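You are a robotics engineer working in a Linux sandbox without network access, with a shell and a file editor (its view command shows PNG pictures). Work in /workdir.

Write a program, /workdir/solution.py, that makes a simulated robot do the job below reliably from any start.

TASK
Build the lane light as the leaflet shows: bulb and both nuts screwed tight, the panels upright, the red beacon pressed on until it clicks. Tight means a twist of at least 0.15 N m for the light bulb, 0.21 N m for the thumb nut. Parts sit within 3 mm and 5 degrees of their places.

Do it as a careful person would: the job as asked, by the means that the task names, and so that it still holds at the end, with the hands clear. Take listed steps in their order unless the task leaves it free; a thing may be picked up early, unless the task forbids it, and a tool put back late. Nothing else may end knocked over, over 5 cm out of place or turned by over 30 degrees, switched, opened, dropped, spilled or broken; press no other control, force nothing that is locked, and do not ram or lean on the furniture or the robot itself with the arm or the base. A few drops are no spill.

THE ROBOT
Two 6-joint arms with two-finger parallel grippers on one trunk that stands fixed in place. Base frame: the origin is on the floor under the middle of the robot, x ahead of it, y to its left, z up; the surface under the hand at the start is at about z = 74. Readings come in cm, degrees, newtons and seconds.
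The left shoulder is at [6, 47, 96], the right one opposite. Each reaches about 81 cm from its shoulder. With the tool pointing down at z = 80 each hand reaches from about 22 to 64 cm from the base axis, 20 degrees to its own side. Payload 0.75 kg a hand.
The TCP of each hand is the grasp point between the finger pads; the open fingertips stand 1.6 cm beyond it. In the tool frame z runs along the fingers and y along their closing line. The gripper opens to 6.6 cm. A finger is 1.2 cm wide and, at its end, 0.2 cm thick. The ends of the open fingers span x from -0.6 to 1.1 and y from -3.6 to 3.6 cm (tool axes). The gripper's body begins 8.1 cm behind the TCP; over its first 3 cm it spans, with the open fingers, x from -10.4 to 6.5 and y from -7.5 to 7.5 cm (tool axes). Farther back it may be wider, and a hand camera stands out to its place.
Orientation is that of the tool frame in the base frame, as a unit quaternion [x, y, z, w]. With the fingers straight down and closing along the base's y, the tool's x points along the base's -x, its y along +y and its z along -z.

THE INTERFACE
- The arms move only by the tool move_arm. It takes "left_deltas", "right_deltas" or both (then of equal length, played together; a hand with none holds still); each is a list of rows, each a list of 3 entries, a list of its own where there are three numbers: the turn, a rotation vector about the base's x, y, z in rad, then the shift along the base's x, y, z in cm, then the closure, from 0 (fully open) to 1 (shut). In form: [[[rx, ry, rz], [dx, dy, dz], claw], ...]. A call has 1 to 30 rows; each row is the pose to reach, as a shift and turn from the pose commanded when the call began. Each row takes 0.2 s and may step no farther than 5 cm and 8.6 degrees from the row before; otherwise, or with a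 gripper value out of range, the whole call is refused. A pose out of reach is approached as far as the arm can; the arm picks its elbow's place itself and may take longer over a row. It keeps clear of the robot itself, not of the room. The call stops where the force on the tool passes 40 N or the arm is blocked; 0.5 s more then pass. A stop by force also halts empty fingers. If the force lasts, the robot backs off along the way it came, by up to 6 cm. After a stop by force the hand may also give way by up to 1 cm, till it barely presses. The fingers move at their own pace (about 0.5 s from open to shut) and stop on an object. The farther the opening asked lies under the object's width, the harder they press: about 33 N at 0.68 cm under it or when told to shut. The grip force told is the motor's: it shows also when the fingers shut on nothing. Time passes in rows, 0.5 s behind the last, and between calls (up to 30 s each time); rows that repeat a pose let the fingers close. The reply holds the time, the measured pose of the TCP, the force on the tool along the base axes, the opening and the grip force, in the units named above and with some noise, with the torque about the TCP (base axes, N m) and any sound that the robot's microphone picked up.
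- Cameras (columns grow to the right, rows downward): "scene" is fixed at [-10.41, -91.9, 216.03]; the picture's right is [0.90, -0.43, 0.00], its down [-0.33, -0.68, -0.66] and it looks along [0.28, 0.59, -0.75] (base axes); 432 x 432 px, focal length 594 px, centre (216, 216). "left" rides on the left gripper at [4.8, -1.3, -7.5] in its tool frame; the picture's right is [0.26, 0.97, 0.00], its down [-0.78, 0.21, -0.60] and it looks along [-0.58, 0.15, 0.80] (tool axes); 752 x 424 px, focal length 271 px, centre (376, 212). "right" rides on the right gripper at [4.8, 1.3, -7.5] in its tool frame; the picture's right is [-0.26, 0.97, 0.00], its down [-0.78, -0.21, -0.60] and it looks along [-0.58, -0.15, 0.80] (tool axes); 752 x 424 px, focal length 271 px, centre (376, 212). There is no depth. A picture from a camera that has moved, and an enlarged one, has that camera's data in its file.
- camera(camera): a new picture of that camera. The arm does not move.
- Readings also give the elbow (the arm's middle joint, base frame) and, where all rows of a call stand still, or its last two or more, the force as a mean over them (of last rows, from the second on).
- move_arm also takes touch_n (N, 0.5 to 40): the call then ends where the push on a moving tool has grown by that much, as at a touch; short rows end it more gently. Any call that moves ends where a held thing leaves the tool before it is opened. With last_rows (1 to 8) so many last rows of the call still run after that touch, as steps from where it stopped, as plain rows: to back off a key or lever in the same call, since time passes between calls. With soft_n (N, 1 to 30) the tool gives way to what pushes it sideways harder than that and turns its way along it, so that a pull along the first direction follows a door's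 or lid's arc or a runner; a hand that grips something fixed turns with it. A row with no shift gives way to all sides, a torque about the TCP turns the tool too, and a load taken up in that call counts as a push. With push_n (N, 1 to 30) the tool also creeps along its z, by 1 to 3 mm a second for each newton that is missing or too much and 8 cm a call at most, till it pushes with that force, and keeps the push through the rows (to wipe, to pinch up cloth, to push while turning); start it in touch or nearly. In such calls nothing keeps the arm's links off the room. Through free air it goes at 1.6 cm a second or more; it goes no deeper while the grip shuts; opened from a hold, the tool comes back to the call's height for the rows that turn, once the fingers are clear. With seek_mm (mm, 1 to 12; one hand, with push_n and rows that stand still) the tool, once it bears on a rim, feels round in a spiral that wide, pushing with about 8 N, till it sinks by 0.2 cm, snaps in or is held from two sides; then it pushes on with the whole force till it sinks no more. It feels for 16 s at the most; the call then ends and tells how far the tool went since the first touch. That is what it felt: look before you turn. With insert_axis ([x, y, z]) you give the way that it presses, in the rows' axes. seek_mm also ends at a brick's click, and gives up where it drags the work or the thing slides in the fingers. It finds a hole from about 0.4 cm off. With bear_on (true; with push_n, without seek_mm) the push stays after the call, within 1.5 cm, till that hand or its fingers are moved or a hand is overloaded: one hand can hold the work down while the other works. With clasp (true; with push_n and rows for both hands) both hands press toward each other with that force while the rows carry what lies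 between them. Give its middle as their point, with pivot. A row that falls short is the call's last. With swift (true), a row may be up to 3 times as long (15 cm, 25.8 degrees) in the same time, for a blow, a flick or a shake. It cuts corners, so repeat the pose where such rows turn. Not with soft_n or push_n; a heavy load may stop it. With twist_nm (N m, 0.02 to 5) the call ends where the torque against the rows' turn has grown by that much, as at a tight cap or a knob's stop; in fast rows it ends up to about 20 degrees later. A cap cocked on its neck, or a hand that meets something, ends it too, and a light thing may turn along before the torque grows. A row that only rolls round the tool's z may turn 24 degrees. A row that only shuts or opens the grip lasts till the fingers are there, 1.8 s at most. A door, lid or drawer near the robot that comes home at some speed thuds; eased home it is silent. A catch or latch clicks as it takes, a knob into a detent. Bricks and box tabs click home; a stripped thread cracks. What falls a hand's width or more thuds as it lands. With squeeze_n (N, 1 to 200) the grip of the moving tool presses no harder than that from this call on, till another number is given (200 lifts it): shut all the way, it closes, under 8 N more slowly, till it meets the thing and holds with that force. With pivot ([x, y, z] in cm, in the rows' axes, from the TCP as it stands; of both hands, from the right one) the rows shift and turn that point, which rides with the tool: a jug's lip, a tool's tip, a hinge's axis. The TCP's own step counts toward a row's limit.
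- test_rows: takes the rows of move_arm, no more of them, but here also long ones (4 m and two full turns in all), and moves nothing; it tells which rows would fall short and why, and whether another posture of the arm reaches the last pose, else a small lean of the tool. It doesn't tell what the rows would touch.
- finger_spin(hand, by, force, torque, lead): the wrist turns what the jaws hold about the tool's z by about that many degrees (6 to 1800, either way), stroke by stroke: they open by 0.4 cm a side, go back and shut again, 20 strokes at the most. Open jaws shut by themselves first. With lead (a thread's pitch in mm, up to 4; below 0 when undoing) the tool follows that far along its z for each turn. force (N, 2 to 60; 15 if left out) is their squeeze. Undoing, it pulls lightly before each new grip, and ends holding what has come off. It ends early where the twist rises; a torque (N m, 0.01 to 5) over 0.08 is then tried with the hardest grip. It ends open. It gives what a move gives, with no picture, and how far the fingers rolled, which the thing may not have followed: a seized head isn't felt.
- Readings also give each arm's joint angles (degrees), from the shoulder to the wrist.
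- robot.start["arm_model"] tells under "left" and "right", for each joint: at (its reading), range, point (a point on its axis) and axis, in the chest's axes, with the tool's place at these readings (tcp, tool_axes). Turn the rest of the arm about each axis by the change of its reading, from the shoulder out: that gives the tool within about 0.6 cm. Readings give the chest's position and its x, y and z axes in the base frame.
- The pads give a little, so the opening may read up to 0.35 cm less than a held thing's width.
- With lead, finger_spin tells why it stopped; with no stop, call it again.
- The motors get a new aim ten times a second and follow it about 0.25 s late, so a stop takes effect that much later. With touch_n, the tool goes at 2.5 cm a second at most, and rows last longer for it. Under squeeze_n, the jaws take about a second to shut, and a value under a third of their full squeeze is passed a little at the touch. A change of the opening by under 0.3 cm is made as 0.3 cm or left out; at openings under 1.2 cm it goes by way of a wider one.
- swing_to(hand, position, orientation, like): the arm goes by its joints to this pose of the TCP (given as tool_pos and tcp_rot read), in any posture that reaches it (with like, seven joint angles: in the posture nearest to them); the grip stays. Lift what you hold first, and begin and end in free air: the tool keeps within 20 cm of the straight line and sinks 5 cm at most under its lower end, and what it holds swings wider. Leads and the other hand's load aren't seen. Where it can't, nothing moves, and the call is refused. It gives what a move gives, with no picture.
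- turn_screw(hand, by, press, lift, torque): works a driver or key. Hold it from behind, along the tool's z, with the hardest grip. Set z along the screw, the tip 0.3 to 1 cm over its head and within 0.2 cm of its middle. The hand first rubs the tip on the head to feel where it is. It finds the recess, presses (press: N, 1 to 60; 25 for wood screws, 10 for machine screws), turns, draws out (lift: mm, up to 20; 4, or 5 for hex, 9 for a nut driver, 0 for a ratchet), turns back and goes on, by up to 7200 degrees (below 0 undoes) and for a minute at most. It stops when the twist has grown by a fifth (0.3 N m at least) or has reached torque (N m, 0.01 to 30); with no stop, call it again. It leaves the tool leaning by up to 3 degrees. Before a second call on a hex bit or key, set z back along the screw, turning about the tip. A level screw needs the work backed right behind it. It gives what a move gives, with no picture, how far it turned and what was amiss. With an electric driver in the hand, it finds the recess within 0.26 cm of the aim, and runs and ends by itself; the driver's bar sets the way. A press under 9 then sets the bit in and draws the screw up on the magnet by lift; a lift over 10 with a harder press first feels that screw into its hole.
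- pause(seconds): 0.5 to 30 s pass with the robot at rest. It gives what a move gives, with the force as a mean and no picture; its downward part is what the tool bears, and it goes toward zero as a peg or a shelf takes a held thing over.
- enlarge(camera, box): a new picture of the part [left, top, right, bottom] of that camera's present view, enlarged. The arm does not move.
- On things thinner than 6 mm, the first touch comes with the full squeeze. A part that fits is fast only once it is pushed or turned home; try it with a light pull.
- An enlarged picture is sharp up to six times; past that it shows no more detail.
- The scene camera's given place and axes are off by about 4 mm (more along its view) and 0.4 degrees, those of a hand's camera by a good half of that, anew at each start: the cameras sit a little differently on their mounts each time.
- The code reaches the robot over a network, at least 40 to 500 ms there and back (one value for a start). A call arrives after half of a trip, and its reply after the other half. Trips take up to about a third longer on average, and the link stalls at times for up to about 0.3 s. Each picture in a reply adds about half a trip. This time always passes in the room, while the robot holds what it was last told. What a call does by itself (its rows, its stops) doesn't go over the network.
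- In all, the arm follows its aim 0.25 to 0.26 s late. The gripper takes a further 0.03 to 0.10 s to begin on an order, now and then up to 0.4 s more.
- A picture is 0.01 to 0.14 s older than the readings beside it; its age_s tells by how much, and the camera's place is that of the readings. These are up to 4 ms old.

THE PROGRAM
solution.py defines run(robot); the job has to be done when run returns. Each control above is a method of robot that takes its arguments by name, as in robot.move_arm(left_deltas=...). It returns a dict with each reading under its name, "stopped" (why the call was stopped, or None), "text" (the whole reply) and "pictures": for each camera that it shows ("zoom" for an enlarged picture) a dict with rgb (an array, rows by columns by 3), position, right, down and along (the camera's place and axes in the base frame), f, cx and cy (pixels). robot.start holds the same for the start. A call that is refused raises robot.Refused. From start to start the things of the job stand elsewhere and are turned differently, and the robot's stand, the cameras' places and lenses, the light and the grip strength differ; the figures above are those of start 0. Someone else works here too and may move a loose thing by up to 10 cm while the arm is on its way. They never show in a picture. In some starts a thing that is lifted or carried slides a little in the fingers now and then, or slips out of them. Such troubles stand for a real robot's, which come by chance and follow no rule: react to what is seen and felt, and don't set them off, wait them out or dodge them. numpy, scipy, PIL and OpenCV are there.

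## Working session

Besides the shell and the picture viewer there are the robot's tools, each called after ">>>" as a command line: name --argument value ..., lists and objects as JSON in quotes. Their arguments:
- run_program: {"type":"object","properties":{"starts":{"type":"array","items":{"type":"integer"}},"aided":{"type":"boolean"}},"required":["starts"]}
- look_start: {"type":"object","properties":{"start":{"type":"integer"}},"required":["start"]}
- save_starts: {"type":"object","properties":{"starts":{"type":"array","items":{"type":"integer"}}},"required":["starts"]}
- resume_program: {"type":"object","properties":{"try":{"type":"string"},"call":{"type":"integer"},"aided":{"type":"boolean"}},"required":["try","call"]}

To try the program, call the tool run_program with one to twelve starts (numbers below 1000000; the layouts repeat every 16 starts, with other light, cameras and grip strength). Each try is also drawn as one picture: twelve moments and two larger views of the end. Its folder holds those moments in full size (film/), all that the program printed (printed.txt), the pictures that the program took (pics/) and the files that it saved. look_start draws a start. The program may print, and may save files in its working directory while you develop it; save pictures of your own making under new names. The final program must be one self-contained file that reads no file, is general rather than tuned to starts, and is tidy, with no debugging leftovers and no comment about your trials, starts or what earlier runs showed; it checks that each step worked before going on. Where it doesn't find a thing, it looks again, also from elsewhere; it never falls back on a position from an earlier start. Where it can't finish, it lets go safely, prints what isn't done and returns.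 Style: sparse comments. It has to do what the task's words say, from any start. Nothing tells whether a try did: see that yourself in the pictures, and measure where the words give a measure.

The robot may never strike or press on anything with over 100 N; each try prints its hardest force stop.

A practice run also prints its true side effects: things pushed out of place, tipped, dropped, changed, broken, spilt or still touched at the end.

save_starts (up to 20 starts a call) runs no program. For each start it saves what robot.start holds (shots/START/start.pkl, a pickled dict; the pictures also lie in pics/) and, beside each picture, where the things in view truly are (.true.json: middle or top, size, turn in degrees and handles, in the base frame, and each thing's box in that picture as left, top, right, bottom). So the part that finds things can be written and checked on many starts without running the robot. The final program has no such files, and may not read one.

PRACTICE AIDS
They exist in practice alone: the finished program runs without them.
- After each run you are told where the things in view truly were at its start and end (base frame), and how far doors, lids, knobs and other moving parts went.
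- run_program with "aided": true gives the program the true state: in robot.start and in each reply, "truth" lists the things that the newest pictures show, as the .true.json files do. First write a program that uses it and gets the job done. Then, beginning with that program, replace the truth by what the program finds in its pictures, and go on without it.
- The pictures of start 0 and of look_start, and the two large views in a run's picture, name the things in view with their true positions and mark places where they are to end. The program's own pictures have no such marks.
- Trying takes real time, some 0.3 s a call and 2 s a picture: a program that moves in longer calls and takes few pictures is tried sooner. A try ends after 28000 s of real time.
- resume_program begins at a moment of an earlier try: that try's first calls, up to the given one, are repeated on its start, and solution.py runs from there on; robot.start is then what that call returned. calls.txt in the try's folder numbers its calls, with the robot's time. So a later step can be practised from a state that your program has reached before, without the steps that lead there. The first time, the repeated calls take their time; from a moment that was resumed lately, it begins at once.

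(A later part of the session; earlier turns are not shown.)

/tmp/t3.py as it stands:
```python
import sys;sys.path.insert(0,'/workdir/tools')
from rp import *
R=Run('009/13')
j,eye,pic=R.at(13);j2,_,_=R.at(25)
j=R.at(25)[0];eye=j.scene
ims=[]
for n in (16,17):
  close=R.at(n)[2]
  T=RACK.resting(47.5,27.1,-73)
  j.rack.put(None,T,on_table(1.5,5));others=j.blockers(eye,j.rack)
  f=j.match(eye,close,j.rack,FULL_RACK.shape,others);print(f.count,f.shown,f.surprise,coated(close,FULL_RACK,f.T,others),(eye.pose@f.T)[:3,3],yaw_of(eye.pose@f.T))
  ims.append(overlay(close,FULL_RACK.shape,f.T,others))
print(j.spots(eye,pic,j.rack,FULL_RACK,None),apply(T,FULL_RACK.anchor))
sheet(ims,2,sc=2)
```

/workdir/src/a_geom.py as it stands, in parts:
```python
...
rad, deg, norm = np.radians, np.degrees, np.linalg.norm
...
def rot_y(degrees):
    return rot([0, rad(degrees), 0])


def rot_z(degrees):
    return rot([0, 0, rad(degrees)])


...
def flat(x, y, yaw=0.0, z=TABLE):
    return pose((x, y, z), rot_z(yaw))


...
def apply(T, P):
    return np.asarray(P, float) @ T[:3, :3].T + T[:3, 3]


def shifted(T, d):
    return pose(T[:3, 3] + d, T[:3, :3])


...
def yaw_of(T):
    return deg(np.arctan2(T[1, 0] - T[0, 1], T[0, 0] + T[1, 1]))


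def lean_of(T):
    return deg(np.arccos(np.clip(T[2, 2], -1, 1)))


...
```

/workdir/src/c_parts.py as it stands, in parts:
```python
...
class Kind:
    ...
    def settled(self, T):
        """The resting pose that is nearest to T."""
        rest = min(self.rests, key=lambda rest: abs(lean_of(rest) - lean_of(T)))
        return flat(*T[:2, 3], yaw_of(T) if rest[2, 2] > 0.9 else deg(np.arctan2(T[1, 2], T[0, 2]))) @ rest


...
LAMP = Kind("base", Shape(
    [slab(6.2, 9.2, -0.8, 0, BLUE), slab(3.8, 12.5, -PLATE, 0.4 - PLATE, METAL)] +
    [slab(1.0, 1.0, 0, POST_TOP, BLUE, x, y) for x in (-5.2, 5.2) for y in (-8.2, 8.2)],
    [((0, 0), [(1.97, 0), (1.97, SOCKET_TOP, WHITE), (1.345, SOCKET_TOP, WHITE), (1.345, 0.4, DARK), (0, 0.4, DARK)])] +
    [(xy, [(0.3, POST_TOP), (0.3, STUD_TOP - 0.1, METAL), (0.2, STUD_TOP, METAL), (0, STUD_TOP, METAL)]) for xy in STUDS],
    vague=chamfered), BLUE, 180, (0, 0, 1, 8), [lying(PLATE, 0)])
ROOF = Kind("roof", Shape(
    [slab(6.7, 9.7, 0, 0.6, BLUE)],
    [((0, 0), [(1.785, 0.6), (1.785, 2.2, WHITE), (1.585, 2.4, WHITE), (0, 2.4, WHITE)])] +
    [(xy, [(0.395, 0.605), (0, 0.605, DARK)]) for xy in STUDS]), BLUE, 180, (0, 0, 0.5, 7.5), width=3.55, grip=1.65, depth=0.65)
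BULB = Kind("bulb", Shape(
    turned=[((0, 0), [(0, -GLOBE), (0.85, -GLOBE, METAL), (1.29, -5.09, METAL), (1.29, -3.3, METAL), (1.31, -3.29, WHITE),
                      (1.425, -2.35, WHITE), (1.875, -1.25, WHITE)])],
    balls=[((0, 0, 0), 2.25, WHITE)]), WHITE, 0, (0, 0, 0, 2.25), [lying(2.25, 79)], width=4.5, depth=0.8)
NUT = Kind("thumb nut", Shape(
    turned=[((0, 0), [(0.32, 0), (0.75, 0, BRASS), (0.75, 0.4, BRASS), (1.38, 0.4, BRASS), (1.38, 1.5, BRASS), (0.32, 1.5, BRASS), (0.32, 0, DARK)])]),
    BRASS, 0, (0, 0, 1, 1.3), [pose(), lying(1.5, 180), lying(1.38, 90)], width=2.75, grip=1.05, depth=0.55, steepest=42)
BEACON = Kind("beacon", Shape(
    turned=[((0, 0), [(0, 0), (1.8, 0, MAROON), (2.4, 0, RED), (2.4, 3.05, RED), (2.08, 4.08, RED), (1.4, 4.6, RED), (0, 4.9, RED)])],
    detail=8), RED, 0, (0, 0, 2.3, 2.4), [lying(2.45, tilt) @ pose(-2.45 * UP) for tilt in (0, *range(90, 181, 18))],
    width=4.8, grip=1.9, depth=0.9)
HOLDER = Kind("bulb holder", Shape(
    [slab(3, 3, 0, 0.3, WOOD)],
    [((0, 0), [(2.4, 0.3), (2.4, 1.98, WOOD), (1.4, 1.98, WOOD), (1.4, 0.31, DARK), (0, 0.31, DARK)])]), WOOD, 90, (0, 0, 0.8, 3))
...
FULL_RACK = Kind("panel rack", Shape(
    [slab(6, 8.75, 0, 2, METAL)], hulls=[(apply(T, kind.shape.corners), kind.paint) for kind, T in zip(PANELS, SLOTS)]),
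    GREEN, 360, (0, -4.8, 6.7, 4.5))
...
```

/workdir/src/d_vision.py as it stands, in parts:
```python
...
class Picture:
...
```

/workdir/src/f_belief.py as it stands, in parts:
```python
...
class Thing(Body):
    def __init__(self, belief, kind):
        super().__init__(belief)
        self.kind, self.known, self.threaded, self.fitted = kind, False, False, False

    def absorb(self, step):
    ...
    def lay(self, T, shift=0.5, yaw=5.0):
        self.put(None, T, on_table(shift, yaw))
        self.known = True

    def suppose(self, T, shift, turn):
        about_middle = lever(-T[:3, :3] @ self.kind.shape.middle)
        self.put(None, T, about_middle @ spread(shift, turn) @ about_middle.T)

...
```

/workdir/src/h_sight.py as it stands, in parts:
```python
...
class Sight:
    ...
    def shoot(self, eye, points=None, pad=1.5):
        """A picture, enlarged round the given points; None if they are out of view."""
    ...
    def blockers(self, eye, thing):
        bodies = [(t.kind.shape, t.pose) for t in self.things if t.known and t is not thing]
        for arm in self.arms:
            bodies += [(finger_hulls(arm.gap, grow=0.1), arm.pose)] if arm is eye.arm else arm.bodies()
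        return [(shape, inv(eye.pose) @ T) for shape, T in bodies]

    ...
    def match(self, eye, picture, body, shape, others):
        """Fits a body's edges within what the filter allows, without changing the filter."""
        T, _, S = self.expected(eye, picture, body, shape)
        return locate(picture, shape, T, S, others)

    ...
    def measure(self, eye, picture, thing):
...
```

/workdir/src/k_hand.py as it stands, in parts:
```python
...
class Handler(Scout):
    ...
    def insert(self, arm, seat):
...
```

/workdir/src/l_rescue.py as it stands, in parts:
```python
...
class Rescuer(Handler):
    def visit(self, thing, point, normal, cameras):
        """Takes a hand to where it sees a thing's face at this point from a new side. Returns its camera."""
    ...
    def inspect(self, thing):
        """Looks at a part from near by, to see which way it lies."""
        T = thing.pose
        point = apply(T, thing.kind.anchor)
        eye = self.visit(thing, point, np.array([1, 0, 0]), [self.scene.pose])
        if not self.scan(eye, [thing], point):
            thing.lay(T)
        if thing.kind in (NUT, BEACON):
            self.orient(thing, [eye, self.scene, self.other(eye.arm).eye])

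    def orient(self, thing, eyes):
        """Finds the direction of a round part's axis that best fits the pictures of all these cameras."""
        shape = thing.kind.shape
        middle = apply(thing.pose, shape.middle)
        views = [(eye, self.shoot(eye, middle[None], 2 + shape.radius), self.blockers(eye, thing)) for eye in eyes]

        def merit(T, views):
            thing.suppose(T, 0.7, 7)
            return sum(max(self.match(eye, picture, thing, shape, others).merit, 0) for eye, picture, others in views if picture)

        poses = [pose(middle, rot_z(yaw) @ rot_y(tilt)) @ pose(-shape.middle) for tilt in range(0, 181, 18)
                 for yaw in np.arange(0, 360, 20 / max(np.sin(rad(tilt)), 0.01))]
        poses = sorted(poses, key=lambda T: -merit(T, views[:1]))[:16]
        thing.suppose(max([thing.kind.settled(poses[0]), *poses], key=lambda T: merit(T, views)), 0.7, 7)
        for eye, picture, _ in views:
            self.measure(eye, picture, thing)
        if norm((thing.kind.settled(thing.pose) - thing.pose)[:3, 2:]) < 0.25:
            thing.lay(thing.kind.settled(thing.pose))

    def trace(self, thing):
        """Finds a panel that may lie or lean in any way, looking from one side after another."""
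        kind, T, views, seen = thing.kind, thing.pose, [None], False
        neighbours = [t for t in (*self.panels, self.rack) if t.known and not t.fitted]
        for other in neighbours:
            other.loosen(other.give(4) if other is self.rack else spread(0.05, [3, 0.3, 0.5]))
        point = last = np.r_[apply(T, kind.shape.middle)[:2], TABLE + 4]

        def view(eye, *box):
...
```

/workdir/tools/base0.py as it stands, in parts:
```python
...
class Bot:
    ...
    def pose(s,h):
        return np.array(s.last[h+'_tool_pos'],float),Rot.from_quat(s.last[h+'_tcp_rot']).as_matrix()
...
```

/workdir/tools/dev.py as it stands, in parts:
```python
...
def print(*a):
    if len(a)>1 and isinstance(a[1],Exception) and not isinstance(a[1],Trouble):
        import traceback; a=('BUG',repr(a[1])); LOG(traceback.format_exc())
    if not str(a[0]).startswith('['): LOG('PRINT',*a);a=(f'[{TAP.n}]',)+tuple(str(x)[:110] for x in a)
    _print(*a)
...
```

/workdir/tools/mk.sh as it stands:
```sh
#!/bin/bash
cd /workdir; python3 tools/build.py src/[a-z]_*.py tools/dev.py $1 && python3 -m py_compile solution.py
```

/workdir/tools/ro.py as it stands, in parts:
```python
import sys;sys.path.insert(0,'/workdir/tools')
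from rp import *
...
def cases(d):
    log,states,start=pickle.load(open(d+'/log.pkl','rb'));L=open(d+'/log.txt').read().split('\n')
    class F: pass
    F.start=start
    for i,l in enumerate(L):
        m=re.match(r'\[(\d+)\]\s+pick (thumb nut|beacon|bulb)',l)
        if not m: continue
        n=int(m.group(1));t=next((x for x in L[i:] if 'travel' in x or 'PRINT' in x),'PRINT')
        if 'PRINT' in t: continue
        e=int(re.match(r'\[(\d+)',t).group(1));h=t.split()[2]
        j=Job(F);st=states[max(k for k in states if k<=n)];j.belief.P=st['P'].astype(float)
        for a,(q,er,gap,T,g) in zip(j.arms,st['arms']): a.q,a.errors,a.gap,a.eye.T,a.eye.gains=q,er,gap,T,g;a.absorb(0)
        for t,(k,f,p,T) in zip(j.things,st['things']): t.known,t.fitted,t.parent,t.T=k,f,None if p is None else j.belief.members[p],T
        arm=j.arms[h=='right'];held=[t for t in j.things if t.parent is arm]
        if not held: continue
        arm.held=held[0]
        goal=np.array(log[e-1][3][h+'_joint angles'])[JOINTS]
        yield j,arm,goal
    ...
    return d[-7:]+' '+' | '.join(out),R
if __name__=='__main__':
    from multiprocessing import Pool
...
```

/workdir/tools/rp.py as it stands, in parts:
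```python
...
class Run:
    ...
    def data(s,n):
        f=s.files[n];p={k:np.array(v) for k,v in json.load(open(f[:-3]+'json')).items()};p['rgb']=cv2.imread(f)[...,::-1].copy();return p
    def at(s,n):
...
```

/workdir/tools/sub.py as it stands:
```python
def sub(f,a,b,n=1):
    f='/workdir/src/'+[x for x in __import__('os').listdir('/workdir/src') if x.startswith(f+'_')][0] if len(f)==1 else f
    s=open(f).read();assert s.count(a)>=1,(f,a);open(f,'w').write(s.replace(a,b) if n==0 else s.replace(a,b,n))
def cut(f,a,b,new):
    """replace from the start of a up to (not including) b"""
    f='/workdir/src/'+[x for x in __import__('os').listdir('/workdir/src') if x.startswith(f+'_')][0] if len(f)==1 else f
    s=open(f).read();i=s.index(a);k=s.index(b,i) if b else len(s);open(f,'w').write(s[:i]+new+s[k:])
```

```bash
cd /workdir && awk '$1>=891 && $1<=896' runs/043_start97/calls.txt; cat > /tmp/or.py <<'EOF'
import sys;sys.path.insert(0,'/workdir/tools')
from rp import *
import re
def one(name):
    R=Run(name);L=open(R.d+'/log.txt').read().split('\n');out=[]
    for i,l in enumerate(L):
        m=re.match(r'\[(\d+)\]\s+find (left|right) beacon True .*?\[(.*?)\]',l)
        if not m or int(m.group(1))<30: continue
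        n=int(m.group(1));xy=np.array(m.group(3).split(),float)
        ns=[k for k in (n+1,n+2,n+3) if R.calls[k][1] in('camera','enlarge') and k in R.states]
        if not ns: continue
        j,_,_=R.at(ns[0]);thing=j.beacon;shape=thing.kind.shape
        eyes={'scene':j.scene,'left':j.arms[0].eye,'right':j.arms[1].eye}
        views=[]
        for k in ns:
            e=eyes[R.calls[k][2]['camera']];views.append((e,Picture(R.data(k),e.gains),j.blockers(e,thing)))
        middle=apply(pose(xy),shape.middle)
        def merit(T,views):
            thing.suppose(T,.7,7);fs=[j.match(e,p,thing,shape,o) for e,p,o in views]
            return np.array([max(f.merit,0) for f in fs]),[lean_of(e.pose@f.T) for f,(e,_,_) in zip(fs,views)]
        poses=[pose(middle,rot_z(yaw)@rot_y(tilt))@pose(-shape.middle) for tilt in range(0,181,18) for yaw in np.arange(0,360,20/max(np.sin(rad(tilt)),.01))]
        sc=[merit(T,views[:1])[0].sum() for T in poses];o=np.argsort(sc)[::-1];rank=list(o).index(0)
        rs=sorted(((merit(poses[k],views),lean_of(poses[k])) for k in o[:16]),key=lambda r:-r[0][0].sum())
        out.append(f'{name} {n} {m.group(2)[0]} up rank {rank} {merit(poses[0],views)[0].round()} | '+' '.join(f'{r[1]:.0f}>{r[0][1][0]:.0f}:{r[0][0].round()}' for r in [r for r in rs if r[1]>1][:2]))
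    return '\n'.join(out)
if __name__=='__main__':
    from multiprocessing import Pool
    for s in Pool(2).map(one,sys.argv[1:],1): print(s)
EOF
time timeout 560 python3 /tmp/or.py 042/81 043/97 043/113 043/95 043/101
```

```text
891 1849.0 s enlarge
892 1879.2 s camera
893 1885.0 s move_arm
894 1885.1 s enlarge
895 1886.4 s move_arm
896 1886.5 s enlarge
042/81 35 r up rank 2 [18.  5.  6.] | 90>88:[19.  6.  0.] 18>15:[18.  2.  5.]
042/81 42 r up rank 0 [17. 18.  6.] | 18>15:[12. 17.  4.] 18>16:[13. 18.  2.]
042/81 49 r up rank 2 [18. 18.  6.] | 18>9:[17. 17.  6.] 18>14:[17. 18.  3.]
042/81 56 r up rank 0 [16. 18.  6.] | 18>14:[ 9. 17.  6.] 18>15:[10. 19.  3.]
042/81 63 r up rank 0 [21. 17.  6.] | 18>12:[20. 17.  3.] 18>11:[14. 22.  2.]
042/81 71 l up rank 0 [21. 18. 11.] | 18>11:[14. 19. 13.] 18>14:[16. 19.  8.]
042/81 80 r up rank 4 [16. 18.  0.] | 18>15:[19. 21.  0.] 18>15:[19. 16.  0.]
043/97 877 r up rank 3 [18. 23.  4.] | 18>15:[18. 24.  1.] 18>15:[19. 18.  4.]
043/97 888 r up rank 0 [19. 22.  4.] | 18>15:[18. 22.  2.] 18>15:[19. 14.  5.]
043/113 900 r up rank 1 [20. 16.  4.] | 18>11:[18. 11.  4.] 18>12:[17. 11.  5.]
043/113 913 r up rank 0 [20. 16.  4.] | 18>12:[18. 12.  5.] 18>11:[19.  9.  4.]
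043/95 900 r up rank 2 [18. 19.  0.] | 18>14:[14. 21.  0.] 18>15:[19. 10.  0.]
043/95 911 r up rank 1 [19. 19.  0.] | 18>15:[15. 21.  0.] 18>8:[16. 16.  0.]
043/101 830 l up rank 4 [16. 21. 21.] | 18>6:[15. 20. 17.] 18>15:[18. 21. 13.]
043/101 843 l up rank 4 [16. 21. 21.] | 18>7:[15. 21. 17.] 18>15:[18. 20. 14.]
real	4m4.692s
user	7m30.476s
sys	0m0.428s
```

```bash
cd /workdir && cat > /tmp/e.py <<'EOF'
import sys;sys.path.insert(0,'/workdir/tools')
from sub import *
sub('l','''        eye = self.visit(thing, point, np.array([1, 0, 0]), [self.scene.pose])
''','''        eye = self.visit(thing, point, np.array([1, 0, 0]), [self.scene.pose, *thing.seen_from[-2:]])
        thing.seen_from.append(eye.pose)
''')
sub('f','''        self.kind, self.known, self.threaded, self.fitted = kind, False, False, False
''','''        self.kind, self.known, self.threaded, self.fitted, self.seen_from = kind, False, False, False, []
''')
cut('l','    def orient(self, thing, eyes):','    def trace(self, thing):','''    def orient(self, thing, eyes):
        """Finds the direction of a round part's axis that best fits the pictures of all these cameras; in doubt, a resting one."""
        kind, shape, supposed = thing.kind, thing.kind.shape, thing.pose
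        middle = apply(supposed, shape.middle)
        views = [(eye, self.shoot(eye, middle[None], 2 + shape.radius), self.blockers(eye, thing)) for eye in eyes]

        def merit(T, views):
            thing.suppose(T, 0.7, 7)
            return sum(max(self.match(eye, picture, thing, shape, others).merit, 0) for eye, picture, others in views if picture)

        def at_rest(T, slack):
            return norm((kind.settled(T) - T)[:3, 2:]) < slack

        poses = [pose(middle, rot_z(yaw) @ rot_y(tilt)) @ pose(-shape.middle) for tilt in range(0, 181, 18)
                 for yaw in np.arange(0, 360, 20 / max(np.sin(rad(tilt)), 0.01))]
        poses = sorted(poses, key=lambda T: -merit(T, views[:1]))[:16]
        poses += [kind.settled(T) for T in (supposed, *poses[:4])]
        thing.suppose(max(poses, key=lambda T: merit(T, views) + 7 * at_rest(T, 0.25)), 0.7, 7)
        for eye, picture, _ in views:
            self.measure(eye, picture, thing)
        if at_rest(thing.pose, 0.5):
            thing.lay(kind.settled(thing.pose))

''')
EOF
python3 /tmp/e.py; sed -n '/def inspect/,/def trace/p' src/l_rescue.py; cat tools/t3.py tools/t_slip.py
```

```text
    def inspect(self, thing):
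        """Looks at a part from near by, to see which way it lies."""
        T = thing.pose
        point = apply(T, thing.kind.anchor)
        eye = self.visit(thing, point, np.array([1, 0, 0]), [self.scene.pose, *thing.seen_from[-2:]])
        thing.seen_from.append(eye.pose)
        if not self.scan(eye, [thing], point):
            thing.lay(T)
        if thing.kind in (NUT, BEACON):
            self.orient(thing, [eye, self.scene, self.other(eye.arm).eye])

    def orient(self, thing, eyes):
        """Finds the direction of a round part's axis that best fits the pictures of all these cameras; in doubt, a resting one."""
        kind, shape, supposed = thing.kind, thing.kind.shape, thing.pose
        middle = apply(supposed, shape.middle)
        views = [(eye, self.shoot(eye, middle[None], 2 + shape.radius), self.blockers(eye, thing)) for eye in eyes]

        def merit(T, views):
            thing.suppose(T, 0.7, 7)
            return sum(max(self.match(eye, picture, thing, shape, others).merit, 0) for eye, picture, others in views if picture)

        def at_rest(T, slack):
            return norm((kind.settled(T) - T)[:3, 2:]) < slack

        poses = [pose(middle, rot_z(yaw) @ rot_y(tilt)) @ pose(-shape.middle) for tilt in range(0, 181, 18)
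                 for yaw in np.arange(0, 360, 20 / max(np.sin(rad(tilt)), 0.01))]
        poses = sorted(poses, key=lambda T: -merit(T, views[:1]))[:16]
        poses += [kind.settled(T) for T in (supposed, *poses[:4])]
        thing.suppose(max(poses, key=lambda T: merit(T, views) + 7 * at_rest(T, 0.25)), 0.7, 7)
        for eye, picture, _ in views:
            self.measure(eye, picture, thing)
        if at_rest(thing.pose, 0.5):
            thing.lay(kind.settled(thing.pose))

    def trace(self, thing):
class Claws:
    def __init__(s,v): s.v=list(v)
    def __float__(s): return s.v.pop(0) if len(s.v)>1 else s.v[0]
PENDING={};_send2=Arm.send
def send2(self,commands,**k):
    if self.held in PENDING and len(commands)>6:
        t=self.held;n=PENDING.pop(t);LOG('DROP',t.kind.name,n)
        commands=(self.paced(commands)+[commands[-1]]*9)[:n+3];self.claw=Claws([1.]*n+[1-(t.kind.width+1.2)/JAWS])
        _send(self,commands);self.claw=1.;_send(self,[self.command]*5)
    return _send2(self,commands,**k)
Arm.send=send2
_survey=Job.survey
def survey(j):
    _survey(j);rng=np.random.default_rng(int(abs(j.robot.start['left_tool_pos'][0])*1000))
    for t in (*j.nuts,j.beacon,j.roof,j.bulb): PENDING[t]=int(rng.integers(1,6))
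Job.survey=survey
run=traced(run)
class Claws:
    def __init__(s,v): s.v=list(v)
    def __float__(s): return s.v.pop(0) if len(s.v)>1 else s.v[0]
PENDING={};_send2=Arm.send
def send2(self,commands,**k):
    if self.held in PENDING and len(commands)>6:
        t=self.held;n=PENDING.pop(t);LOG('DROP',t.kind.name,n)
        commands=(self.paced(commands)+[commands[-1]]*9)[:n+3];self.claw=Claws([1.]*n+[1-(t.kind.width+1.2)/JAWS])
        _send(self,commands);self.claw=1.;_send(self,[self.command]*5)
    return _send2(self,commands,**k)
Arm.send=send2
```

```bash
cd /workdir && grep -n "def flat" -A3 src/a_geom.py; grep -n "def shifted" -A3 src/a_geom.py; grep -n "settled" src/*.py | cut -c1-170; cat > /tmp/e.py <<'EOF'
import sys;sys.path.insert(0,'/workdir/tools')
from sub import *
sub('c','''        return flat(*T[:2, 3], yaw_of(T) if rest[2, 2] > 0.9 else deg(np.arctan2(T[1, 2], T[0, 2]))) @ rest
''','''        rest = flat(0, 0, yaw_of(T) if rest[2, 2] > 0.9 else deg(np.arctan2(T[1, 2], T[0, 2]))) @ rest
        return shifted(rest, (apply(T, self.anchor) - apply(rest, self.anchor)) * [1, 1, 0])
''')
EOF
cat > /tmp/s.py <<'EOF'
import sys;sys.path.insert(0,'/workdir/tools')
from rp import *
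for k in (BEACON,NUT,BULB,ROOF,LAMP,FULL_RACK,HOLDER):
    print(k.name,[round(float(norm(k.settled(flat(40,5,33)@r)-flat(40,5,33)@r)),2) for r in k.rests])
EOF
python3 /tmp/s.py; python3 /tmp/e.py; python3 /tmp/s.py
```

```text
57:def flat(x, y, yaw=0.0, z=TABLE):
58-    return pose((x, y, z), rot_z(yaw))
59-
60-
69:def shifted(T, d):
70-    return pose(T[:3, 3] + d, T[:3, :3])
71-
72-
src/c_parts.py:41:    def settled(self, T):
src/h_sight.py:174:                        best = merit, kind.settled(T) if n < len(kind.rests) else T, play, close
src/k_hand.py:176:            thing.lay(thing.kind.settled(thing.pose), 0.4, 4)
src/l_rescue.py:142:            return norm((kind.settled(T) - T)[:3, 2:]) < slack
src/l_rescue.py:147:        poses += [kind.settled(T) for T in (supposed, *poses[:4])]
src/l_rescue.py:152:            thing.lay(kind.settled(thing.pose))
beacon [0.0, 2.45, 2.33, 1.98, 1.44, 0.76, 0.0]
thumb nut [0.0, 0.0, 0.0]
bulb [0.0]
roof [0.0]
base [0.0]
panel rack [0.0]
bulb holder [0.0]
beacon [0.0, 0.0, 0.0, 0.0, 0.0, 0.0, 0.0]
thumb nut [0.0, 0.0, 0.0]
bulb [0.0]
roof [0.0]
base [0.0]
panel rack [0.0]
bulb holder [0.0]
```

```bash
cd /workdir; sed -i 's/(\*j.nuts,j.beacon,j.roof,j.bulb): PENDING\[t\]=int(rng.integers(1,6))/(*j.nuts,j.beacon): PENDING[t]=int(rng.integers(1,12))/' tools/t3.py && tools/mk.sh tools/t3.py && tail -5 solution.py
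```

```text
def survey(j):
    _survey(j);rng=np.random.default_rng(int(abs(j.robot.start['left_tool_pos'][0])*1000))
    for t in (*j.nuts,j.beacon): PENDING[t]=int(rng.integers(1,12))
Job.survey=survey
run=traced(run)
```

>>> run_program --starts '[80,81,82,84,86,87,88,91]' --aided true

```text
start 80: the program ran to its end; ended at 1819 s after 928 calls; force stops 0; side effects: none; picture: runs/044_start80/film.png
truly, at the start (base frame, cm): side panel middle [34.2, 38.7, 79.9], turned -53.0 degrees; number panel middle [41.4, 44.1, 79.9], turned -53.0 degrees; side panel middle [37.8, 41.4, 79.9], turned -53.0 degrees; number panel middle [45.0, 46.8, 79.9], turned -53.0 degrees; lamp roof middle [56.2, -8.2, 75.2], turned 134.0 degrees; light bulb middle [58.8, 18.1, 75.9], turned -13.0 degrees; thumb nut middle [39.4, -7.3, 74.7], turned 132.0 degrees; thumb nut middle [32.7, 27.3, 74.7], turned 72.0 degrees; red beacon middle [47.1, -25.9, 76.4], turned 114.0 degrees; bulb holder middle [33.0, 0.0, 75.0], turned -90.0 degrees; panel rack middle [39.8, 42.9, 75.0], turned -53.0 degrees
truly, at the end (base frame, cm): side panel middle [46.1, 10.6, 82.4], turned 0.0 degrees; number panel middle [40.7, 18.9, 82.4], turned -90.0 degrees; lamp roof middle [46.1, 18.9, 89.2], turned -90.0 degrees; thumb nut middle [51.5, 10.5, 89.3], turned -12.0 degrees; thumb nut middle [40.5, 27.5, 89.3], turned 47.0 degrees; red beacon middle [46.1, 18.9, 91.1], turned -53.0 degrees; panel rack middle [39.8, 42.9, 75.0], turned -53.0 degrees
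[428] setback: the thumb nut slipped out of the fingers
[657] setback: the thumb nut slipped out of the fingers
[843] setback: the beacon slipped out of the fingers
[928] The lane light is built.

start 81: the program ran to its end; ended at 2574 s after 1662 calls; force stops 0; side effects: none; picture: runs/044_start81/film.png
truly, at the start (base frame, cm): side panel middle [51.3, 37.1, 79.9], turned -75.0 degrees; number panel middle [60.0, 39.5, 79.9], turned -75.0 degrees; side panel middle [55.6, 38.3, 79.9], turned -75.0 degrees; number panel middle [64.3, 40.7, 79.9], turned -75.0 degrees; lamp roof middle [65.1, -14.9, 75.2], turned -35.0 degrees; light bulb middle [61.9, 20.7, 75.9], turned -65.0 degrees; thumb nut middle [34.3, 12.4, 74.7], turned 171.0 degrees; thumb nut middle [41.1, 3.8, 74.7], turned -94.0 degrees; red beacon middle [46.7, -16.5, 76.4], turned -39.0 degrees; bulb holder middle [38.0, -5.0, 75.0], turned -90.0 degrees; panel rack middle [58.0, 39.0, 75.0], turned -75.0 degrees
truly, at the end (base frame, cm): 
[385] setback: the thumb nut slipped out of the fingers
[616] setback: the roof did not get to its place
[829] setback: the roof did not get to its place
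[1035] setback: the roof did not get to its place
[1247] setback: the roof did not get to its place
[1455] setback: the roof did not get to its place
[1660] setback: the roof did not get to its place
[1662] Not done: roof, thumb nut, thumb nut, beacon

start 82: the program ran to its end; ended at 1348 s after 803 calls; force stops 0; side effects: none; picture: runs/044_start82/film.png
truly, at the start (base frame, cm): side panel middle [53.4, 29.4, 79.9], turned -55.0 degrees; number panel middle [60.8, 34.6, 79.9], turned -55.0 degrees; side panel middle [57.1, 32.0, 79.9], turned -55.0 degrees; number panel middle [64.4, 37.2, 79.9], turned -55.0 degrees; lamp roof middle [53.9, -19.7, 75.2], turned 178.0 degrees; light bulb middle [30.2, -3.7, 75.9], turned -150.0 degrees; thumb nut middle [38.4, 1.2, 74.7], turned -171.0 degrees; thumb nut middle [32.5, -20.1, 74.7], turned -26.0 degrees; red beacon middle [50.6, -36.2, 76.4], turned -171.0 degrees; bulb holder middle [38.0, -10.0, 75.0], turned -90.0 degrees
truly, at the end (base frame, cm): side panel middle [50.9, 17.3, 82.4], turned 0.0 degrees; number panel middle [45.7, 8.9, 82.4], turned -90.0 degrees; side panel middle [51.1, 0.7, 82.4], turned 0.0 degrees; lamp roof middle [51.1, 9.1, 89.2], turned -90.0 degrees; thumb nut middle [49.7, 6.2, 89.4], turned -172.0 degrees; thumb nut middle [45.5, 17.5, 89.3], turned 31.0 degrees; red beacon middle [50.6, -36.2, 76.4], turned -171.0 degrees; panel rack middle [59.1, 33.4, 75.0], turned -55.0 degrees; bulb holder middle [38.0, -10.0, 75.0], turned -90.0 degrees
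[428] setback: the thumb nut slipped out of the fingers
[644] setback: the thumb nut slipped out of the fingers
[672] setback: did not find the thumb nut
[698] setback: did not find the thumb nut
[724] setback: did not find the thumb nut
[750] setback: did not find the thumb nut
[776] setback: did not find the thumb nut
[802] setback: did not find the thumb nut
[803] Not done: thumb nut, beacon

start 84: the program ran to its end; ended at 1711 s after 940 calls; force stops 0; side effects: none; picture: runs/044_start84/film.png
truly, at the start (base frame, cm): side panel middle [37.2, 34.1, 79.9], turned -90.0 degrees; number panel middle [46.2, 34.0, 79.9], turned -90.0 degrees; side panel middle [41.7, 34.1, 79.9], turned -90.0 degrees; number panel middle [50.7, 34.0, 79.9], turned -90.0 degrees; lamp roof middle [51.6, -18.8, 75.2], turned -130.0 degrees; light bulb middle [30.1, 8.1, 75.9], turned -173.0 degrees; thumb nut middle [28.6, -2.0, 74.7], turned -127.0 degrees; thumb nut middle [42.7, -38.4, 74.7], turned -152.0 degrees; red beacon middle [30.6, -25.4, 76.4], turned -10.0 degrees; bulb holder middle [33.0, -10.0, 75.0], turned -90.0 degrees; panel rack middle [44.2, 34.1, 75.0], turned -90.0 degrees
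truly, at the end (base frame, cm): side panel middle [46.1, 0.6, 82.4], turned 0.0 degrees; number panel middle [40.6, 8.9, 82.4], turned -90.0 degrees; lamp roof middle [45.9, 8.9, 89.2], turned -90.0 degrees; thumb nut middle [40.5, 17.5, 89.3], turned -129.0 degrees; thumb nut middle [51.5, 0.5, 89.3], turned -133.0 degrees; red beacon middle [45.9, 8.9, 91.1], turned 85.0 degrees; panel rack middle [44.2, 34.1, 75.0], turned -90.0 degrees; bulb holder middle [33.0, -10.0, 75.0], turned -90.0 degrees
[355] setback: the roof has turned in the fingers
[424] setback: the thumb nut slipped out of the fingers
[687] setback: the thumb nut slipped out of the fingers
[866] setback: the beacon slipped out of the fingers
[940] The lane light is built.

start 86: the program ran to its end; ended at 2015 s after 1021 calls; force stops 0; side effects: none; picture: runs/044_start86/film.png
truly, at the start (base frame, cm): side panel middle [52.6, 39.4, 79.9], turned -73.0 degrees; number panel middle [61.2, 42.1, 79.9], turned -73.0 degrees; side panel middle [56.9, 40.7, 79.9], turned -73.0 degrees; number panel middle [65.5, 43.4, 79.9], turned -73.0 degrees; lamp roof middle [59.5, -7.8, 75.2], turned -164.0 degrees; light bulb middle [59.5, -25.1, 75.9], turned -92.0 degrees; thumb nut middle [43.2, 3.5, 74.7], turned 87.0 degrees; thumb nut middle [43.3, -27.8, 74.7], turned -108.0 degrees; red beacon middle [34.6, -19.5, 76.4], turned 109.0 degrees; bulb holder middle [38.0, -5.0, 75.0], turned -90.0 degrees
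truly, at the end (base frame, cm): side panel middle [51.1, 5.7, 82.4], turned 0.0 degrees; number panel middle [45.8, 13.9, 82.4], turned -90.0 degrees; side panel middle [51.0, 22.3, 82.4], turned 0.0 degrees; lamp roof middle [51.1, 13.9, 89.2], turned -90.0 degrees; thumb nut middle [45.5, 22.5, 89.3], turned -16.0 degrees; thumb nut middle [56.5, 5.5, 89.3], turned -19.0 degrees; red beacon middle [51.1, 13.9, 91.1], turned -51.0 degrees; bulb holder middle [38.0, -5.0, 75.0], turned -90.0 degrees; panel rack middle [59.3, 41.5, 75.0], turned -73.0 degrees
[448] setback: the thumb nut slipped out of the fingers
[474] setback: the thumb nut slipped out of the fingers
[771] setback: the thumb nut slipped out of the fingers
[946] setback: the beacon slipped out of the fingers
[1021] The lane light is built.

start 87: the program ran to its end; ended at 2101 s after 848 calls; force stops 0; side effects: none; picture: runs/044_start87/film.png
truly, at the start (base frame, cm): side panel middle [36.1, 50.5, 79.9], turned -113.0 degrees; number panel middle [44.4, 46.9, 79.9], turned -113.0 degrees; side panel middle [40.2, 48.7, 79.9], turned -113.0 degrees; number panel middle [48.5, 45.2, 79.9], turned -113.0 degrees; lamp roof middle [51.2, -0.7, 75.2], turned 16.0 degrees; light bulb middle [52.3, 24.3, 75.9], turned -123.0 degrees; thumb nut middle [29.7, 28.8, 74.7], turned 26.0 degrees; thumb nut middle [38.9, -25.5, 74.7], turned 83.0 degrees; red beacon middle [50.0, -14.6, 76.4], turned -86.0 degrees; bulb holder middle [28.0, 5.0, 75.0], turned -90.0 degrees; panel rack middle [42.5, 47.7, 75.0], turned -113.0 degrees
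truly, at the end (base frame, cm): number panel middle [35.6, 24.1, 82.4], turned 90.0 degrees; side panel middle [41.1, 15.6, 82.4], turned -180.0 degrees; lamp roof middle [41.1, 24.0, 89.2], turned 90.0 degrees; thumb nut middle [46.5, 15.5, 89.3], turned 77.0 degrees; thumb nut middle [35.5, 32.5, 89.3], turned 126.0 degrees; red beacon middle [41.1, 24.0, 91.1], turned -11.0 degrees; panel rack middle [42.5, 47.7, 75.0], turned -113.0 degrees
[388] setback: the thumb nut slipped out of the fingers
[404] setback: the thumb nut is not where it was
[599] setback: the thumb nut slipped out of the fingers
[781] setback: the beacon slipped out of the fingers
[848] The lane light is built.

start 88: the program ran to its end; ended at 2309 s after 1073 calls; force stops 0; side effects: none; picture: runs/044_start88/film.png
truly, at the start (base frame, cm): side panel middle [35.8, 38.6, 79.9], turned -105.0 degrees; number panel middle [44.5, 36.2, 79.9], turned -105.0 degrees; side panel middle [40.1, 37.4, 79.9], turned -105.0 degrees; number panel middle [48.8, 35.0, 79.9], turned -105.0 degrees; lamp roof middle [51.5, -14.2, 75.2], turned 88.0 degrees; light bulb middle [38.8, -14.9, 75.9], turned -104.0 degrees; thumb nut middle [35.8, -24.3, 74.7], turned -47.0 degrees; thumb nut middle [32.3, 0.6, 74.7], turned -73.0 degrees; red beacon middle [34.0, -38.6, 76.4], turned -52.0 degrees; bulb holder middle [28.0, -10.0, 75.0], turned -90.0 degrees
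truly, at the end (base frame, cm): side panel middle [41.1, 0.6, 82.4], turned 180.0 degrees; side panel middle [41.1, 17.3, 82.4], turned 0.0 degrees; number panel middle [35.7, 9.0, 82.4], turned -90.0 degrees; lamp roof middle [40.9, 8.9, 89.2], turned 90.0 degrees; thumb nut middle [46.5, 0.5, 89.3], turned 132.0 degrees; thumb nut middle [35.5, 17.5, 89.3], turned -151.0 degrees; red beacon middle [40.9, 8.9, 91.1], turned -125.0 degrees; panel rack middle [42.5, 36.7, 75.0], turned -105.0 degrees; bulb holder middle [28.0, -10.0, 75.0], turned -90.0 degrees
[44] setback: the bulb slipped out of the fingers
[276] setback: the number panel slipped out of the fingers
[483] setback: the thumb nut slipped out of the fingers
[727] setback: the thumb nut slipped out of the fingers
[982] setback: the beacon slipped out of the fingers
[1073] The lane light is built.

start 91: the program ran to its end; ended at 2368 s after 1086 calls; force stops 0; side effects: none; picture: runs/044_start91/film.png
truly, at the start (base frame, cm): side panel middle [42.7, 23.8, 79.9], turned -69.0 degrees; number panel middle [51.1, 27.0, 79.9], turned -69.0 degrees; side panel middle [46.9, 25.4, 79.9], turned -69.0 degrees; number panel middle [55.3, 28.6, 79.9], turned -69.0 degrees; lamp roof middle [59.5, -38.0, 75.2], turned -32.0 degrees; light bulb middle [35.7, -3.1, 75.9], turned 156.0 degrees; thumb nut middle [54.7, -17.2, 74.7], turned -29.0 degrees; thumb nut middle [32.0, -24.2, 74.7], turned 84.0 degrees; red beacon middle [39.7, -28.0, 76.4], turned 179.0 degrees; bulb holder middle [38.0, -20.0, 75.0], turned -90.0 degrees; panel rack middle [49.2, 26.3, 75.0], turned -69.0 degrees
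truly, at the end (base frame, cm): side panel middle [50.9, -9.4, 82.4], turned -180.0 degrees; number panel middle [45.7, -1.0, 82.4], turned -90.0 degrees; lamp roof middle [51.1, -0.9, 89.2], turned 90.0 degrees; thumb nut middle [45.5, 7.5, 89.3], turned -101.0 degrees; thumb nut middle [56.5, -9.5, 89.3], turned 147.0 degrees; red beacon middle [51.1, -0.9, 91.1], turned -79.0 degrees; panel rack middle [49.2, 26.3, 75.0], turned -69.0 degrees; bulb holder middle [38.0, -20.0, 75.0], turned -90.0 degrees
[523] setback: the thumb nut slipped out of the fingers
[766] setback: the thumb nut slipped out of the fingers
[1014] setback: the beacon slipped out of the fingers
[1086] The lane light is built.
```

```bash
cd /workdir; grep -E "plan |FOUND|PRINT|DROP|pick |salvage|put_aside|regrip" runs/044_start81/log.txt | awk -F'[][]' '$2>330 && $2<640' | cut -c1-170
```

```text
[346]   plan roof [51.55 14.01] rest 0 r36(4.8) 0
[359]   pick roof in hand [ 0.1  -0.01  0.04  0.05 -0.57 -0.51]
[370]   plan roof [51.53 13.99] rest 0 r24(4.2)>[36. 10.] + l6(2.1) 2
[370]   plan thumb nut [46.   22.47] rest 0.6 l0(2.3)>[46. 36.] + l0(1.9) 0
[370]   plan thumb nut [57.06  5.51] rest 0.6 l0(2.3)>[44. 36.] + l30(4.1) 0
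[383]   pick thumb nut in hand [-0.08 -0.01  0.    0.2  -0.31  0.16]
[383] DROP thumb nut 8
[385] PRINT setback: the thumb nut slipped out of the fingers
[398]   relocate FOUND thumb nut [39.65 18.87 74.75] lean 180
[399]   plan roof [51.55 13.98] rest 0 r24(4.2)>[36. 10.] + l6(2.1) 2
[399]   salvage left 11.5 at [ 0.24  0.41 -0.34] z [-0.04 -0.08  1.  ] way [ 0. -0.  1.]
[399]   salvage left 11.5 at [ 0.24  0.41 -0.34] z [-0.04 -0.08  1.  ] way [ 0. -0.  1.]
[411]   pick thumb nut in hand [ 0.04  0.   -0.09  0.03  0.34 -0.03]
[411]   put_aside False
[423]   put_aside True
[423]   plan roof [51.55 13.98] rest 0 r24(4.2)>[36. 10.] + l6(2.1) 2
[423]   salvage left 9.2 at [-0.09  0.34 -0.38] z [-0.  0.  1.] way [ 0. -0.  1.]
[423]   salvage left 9.2 at [-0.09  0.34 -0.38] z [-0.  0.  1.] way [ 0. -0.  1.]
[436]   pick thumb nut in hand [-0.04 -0.   -0.09 -0.17 -0.4  -0.01]
[436]   put_aside False
[447]   put_aside True
[447]   plan roof [51.55 13.98] rest 0 r24(4.2)>[36. 10.] + l6(2.1) 2
[447]   salvage left 9.2 at [-0.09  0.34 -0.38] z [-0.  0.  1.] way [ 0. -0.  1.]
[447]   salvage left 9.2 at [-0.09  0.34 -0.38] z [-0.  0.  1.] way [ 0. -0.  1.]
[463]   pick thumb nut in hand [-0.04  0.01 -0.12  0.26  0.1  -0.11]
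[463]   put_aside False
[475]   put_aside True
[475]   plan roof [51.55 13.99] rest 0 r24(4.2)>[36. 10.] + l6(2.1) 2
[475]   salvage left 9.2 at [-0.   -0.35 -0.38] z [-0. -0.  1.] way [ 0. -0.  1.]
[475]   salvage left 9.2 at [-0.   -0.35 -0.38] z [-0. -0.  1.] way [ 0. -0.  1.]
[486]   pick thumb nut in hand [-0.07  0.01  0.16  0.23  0.17  0.13]
[486]   put_aside False
[496]   put_aside True
[496]   plan roof [51.55 13.99] rest 0 r24(4.2)>[36. 10.] + l6(2.1) 2
[496]   salvage left 9.2 at [-0.34 -0.09 -0.38] z [-0. -0.  1.] way [ 0. -0.  1.]
[496]   salvage left 9.2 at [-0.34 -0.09 -0.38] z [-0. -0.  1.] way [ 0. -0.  1.]
[509]   pick thumb nut in hand [-0.09  0.01 -0.02  0.52 -0.06 -0.09]
[509]   put_aside False
[521]   put_aside True
[521]   plan roof [51.55 13.99] rest 0 r24(4.2)>[36. 10.] + l6(2.1) 2
[521]   salvage left 9.2 at [ 0.17 -0.3  -0.38] z [ 0. -0.  1.] way [ 0. -0.  1.]
[521]   salvage left 9.2 at [ 0.17 -0.3  -0.38] z [ 0. -0.  1.] way [ 0. -0.  1.]
[532]   pick thumb nut in hand [ 0.01  0.01 -0.06  0.3   0.08  0.12]
[532]   put_aside False
[543]   put_aside True
[543]   plan roof [51.55 13.99] rest 0 r24(4.2)>[36. 10.] + l6(2.1) 2
[543]   salvage left 9.2 at [ 0.34 -0.09 -0.38] z [ 0. -0.  1.] way [0. 0. 1.]
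[543]   salvage left 9.2 at [ 0.34 -0.09 -0.38] z [ 0. -0.  1.] way [0. 0. 1.]
[558]   pick thumb nut in hand [-0.02  0.01 -0.05  0.42 -0.02  0.11]
[558]   put_aside False
[569]   put_aside True
[569]   plan roof [51.55 13.99] rest 0 r24(4.2)>[36. 10.] + l6(2.1) 2
[569]   salvage left 9.2 at [ 0.18  0.3  -0.38] z [0. 0. 1.] way [ 0. -0.  1.]
[569]   salvage left 9.2 at [ 0.18  0.3  -0.38] z [0. 0. 1.] way [ 0. -0.  1.]
[582]   pick thumb nut in hand [-0.07  0.   -0.08  0.15 -0.36 -0.32]
[582]   put_aside False
[593]   put_aside True
[593]   plan roof [51.55 13.99] rest 0 r24(4.2)>[36. 10.] + l6(2.1) 2
[593]   salvage left 9.2 at [ 0.25  0.25 -0.38] z [0. 0. 1.] way [0. 0. 1.]
[593]   salvage left 9.2 at [ 0.25  0.25 -0.38] z [0. 0. 1.] way [0. 0. 1.]
[605]   pick thumb nut in hand [-0.01  0.01  0.12  0.32 -0.22  0.09]
[605]   put_aside False
[616]   put_aside True
[616] PRINT setback: the roof did not get to its place
[618]   plan roof [51.55 13.99] rest 0 r24(4.2)>[36. 10.] + l6(2.1) 2
[618]   salvage left 9.2 at [ 0.17 -0.3  -0.38] z [ 0. -0.  1.] way [ 0. -0.  1.]
[618]   salvage left 9.2 at [ 0.17 -0.3  -0.38] z [ 0. -0.  1.] way [ 0. -0.  1.]
[630]   pick thumb nut in hand [ 0.06 -0.   -0.05 -0.13 -0.28  0.33]
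[630]   put_aside False
```

```bash
cd /workdir && grep -hE "FOUND" runs/044_start*/log.txt | cut -c1-150; ls runs/044_start82/pics | wc -l
```

```text
[443]   relocate FOUND thumb nut [37.83 -9.29 74.75] lean 180 TRUE [37.0, -9.2, 74.7] tilt 180
[670]   relocate FOUND thumb nut [34.99 22.1  75.38] lean 90 TRUE [34.2, 22.2, 75.3] tilt 90
[860]   relocate FOUND beacon [ 26.67 -16.37  76.45] lean 90 TRUE [25.8, -16.3, 76.4] tilt 90
[398]   relocate FOUND thumb nut [39.65 18.87 74.75] lean 180
[440]   relocate FOUND thumb nut [ 55.72 -33.64  74.75] lean 0 TRUE [55.6, -33.8, 74.7] tilt 0
[437]   relocate FOUND thumb nut [ 44.48 -36.61  75.38] lean 90 TRUE [44.5, -36.6, 75.3] tilt 90
[700]   relocate FOUND thumb nut [29.08 -1.67 74.75] lean 0 TRUE [29.0, -1.7, 74.7] tilt 0
[878]   relocate FOUND beacon [ 53.86 -38.7   76.45] lean 90 TRUE [54.1, -38.7, 76.4] tilt 90
[461]   relocate FOUND thumb nut [ 43.86 -27.89  74.75] lean 0 TRUE [43.5, -27.9, 74.7] tilt 0
[486]   relocate FOUND thumb nut [ 61.4  -21.71  75.38] lean 90 TRUE [61.0, -21.6, 75.3] tilt 90
[784]   relocate FOUND thumb nut [37.04 15.04 75.38] lean 90 TRUE [36.6, 15.2, 75.3] tilt 90
[958]   relocate FOUND beacon [ 59.06 -20.16  76.45] lean 90 TRUE [58.7, -20.1, 76.4] tilt 90
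[401]   relocate FOUND thumb nut [ 39.11 -26.12  74.75] lean 0 TRUE [38.9, -25.6, 74.7] tilt 0
[416]   relocate FOUND thumb nut [ 32.34 -26.01  74.75] lean 0 TRUE [32.3, -25.5, 74.7] tilt 0
[612]   relocate FOUND thumb nut [27.94 12.21 75.38] lean 90 TRUE [27.5, 12.6, 75.3] tilt 90
[793]   relocate FOUND beacon [31.93 -3.03 76.45] lean 0 TRUE [31.6, -2.5, 76.4] tilt 0
[54]   relocate FOUND bulb [ 43.07 -12.19  75.93] lean 79 TRUE [42.6, -12.1, 75.9] tilt 80
[313]   relocate FOUND number panel [44.68 36.23 79.9 ] lean 6 TRUE [44.2, 36.1, 79.9] tilt 5
[496]   relocate FOUND thumb nut [32.58 23.19 74.75] lean 180 TRUE [32.2, 23.1, 74.7] tilt 180
[741]   relocate FOUND thumb nut [ 37.97 -19.07  74.75] lean 180 TRUE [37.5, -19.2, 74.7] tilt 180
[996]   relocate FOUND beacon [ 39.93 -28.24  76.45] lean 162 TRUE [39.5, -28.3, 76.5] tilt 167
[536]   relocate FOUND thumb nut [ 46.05 -35.47  74.75] lean 180 TRUE [45.7, -35.2, 74.7] tilt 180
[782]   relocate FOUND thumb nut [ 44.77 -16.08  74.75] lean 0 TRUE [44.4, -15.8, 74.7] tilt 0
[1027]   relocate FOUND beacon [ 48.13 -40.64  76.45] lean 0 TRUE [47.9, -40.3, 76.4] tilt 0
736
```

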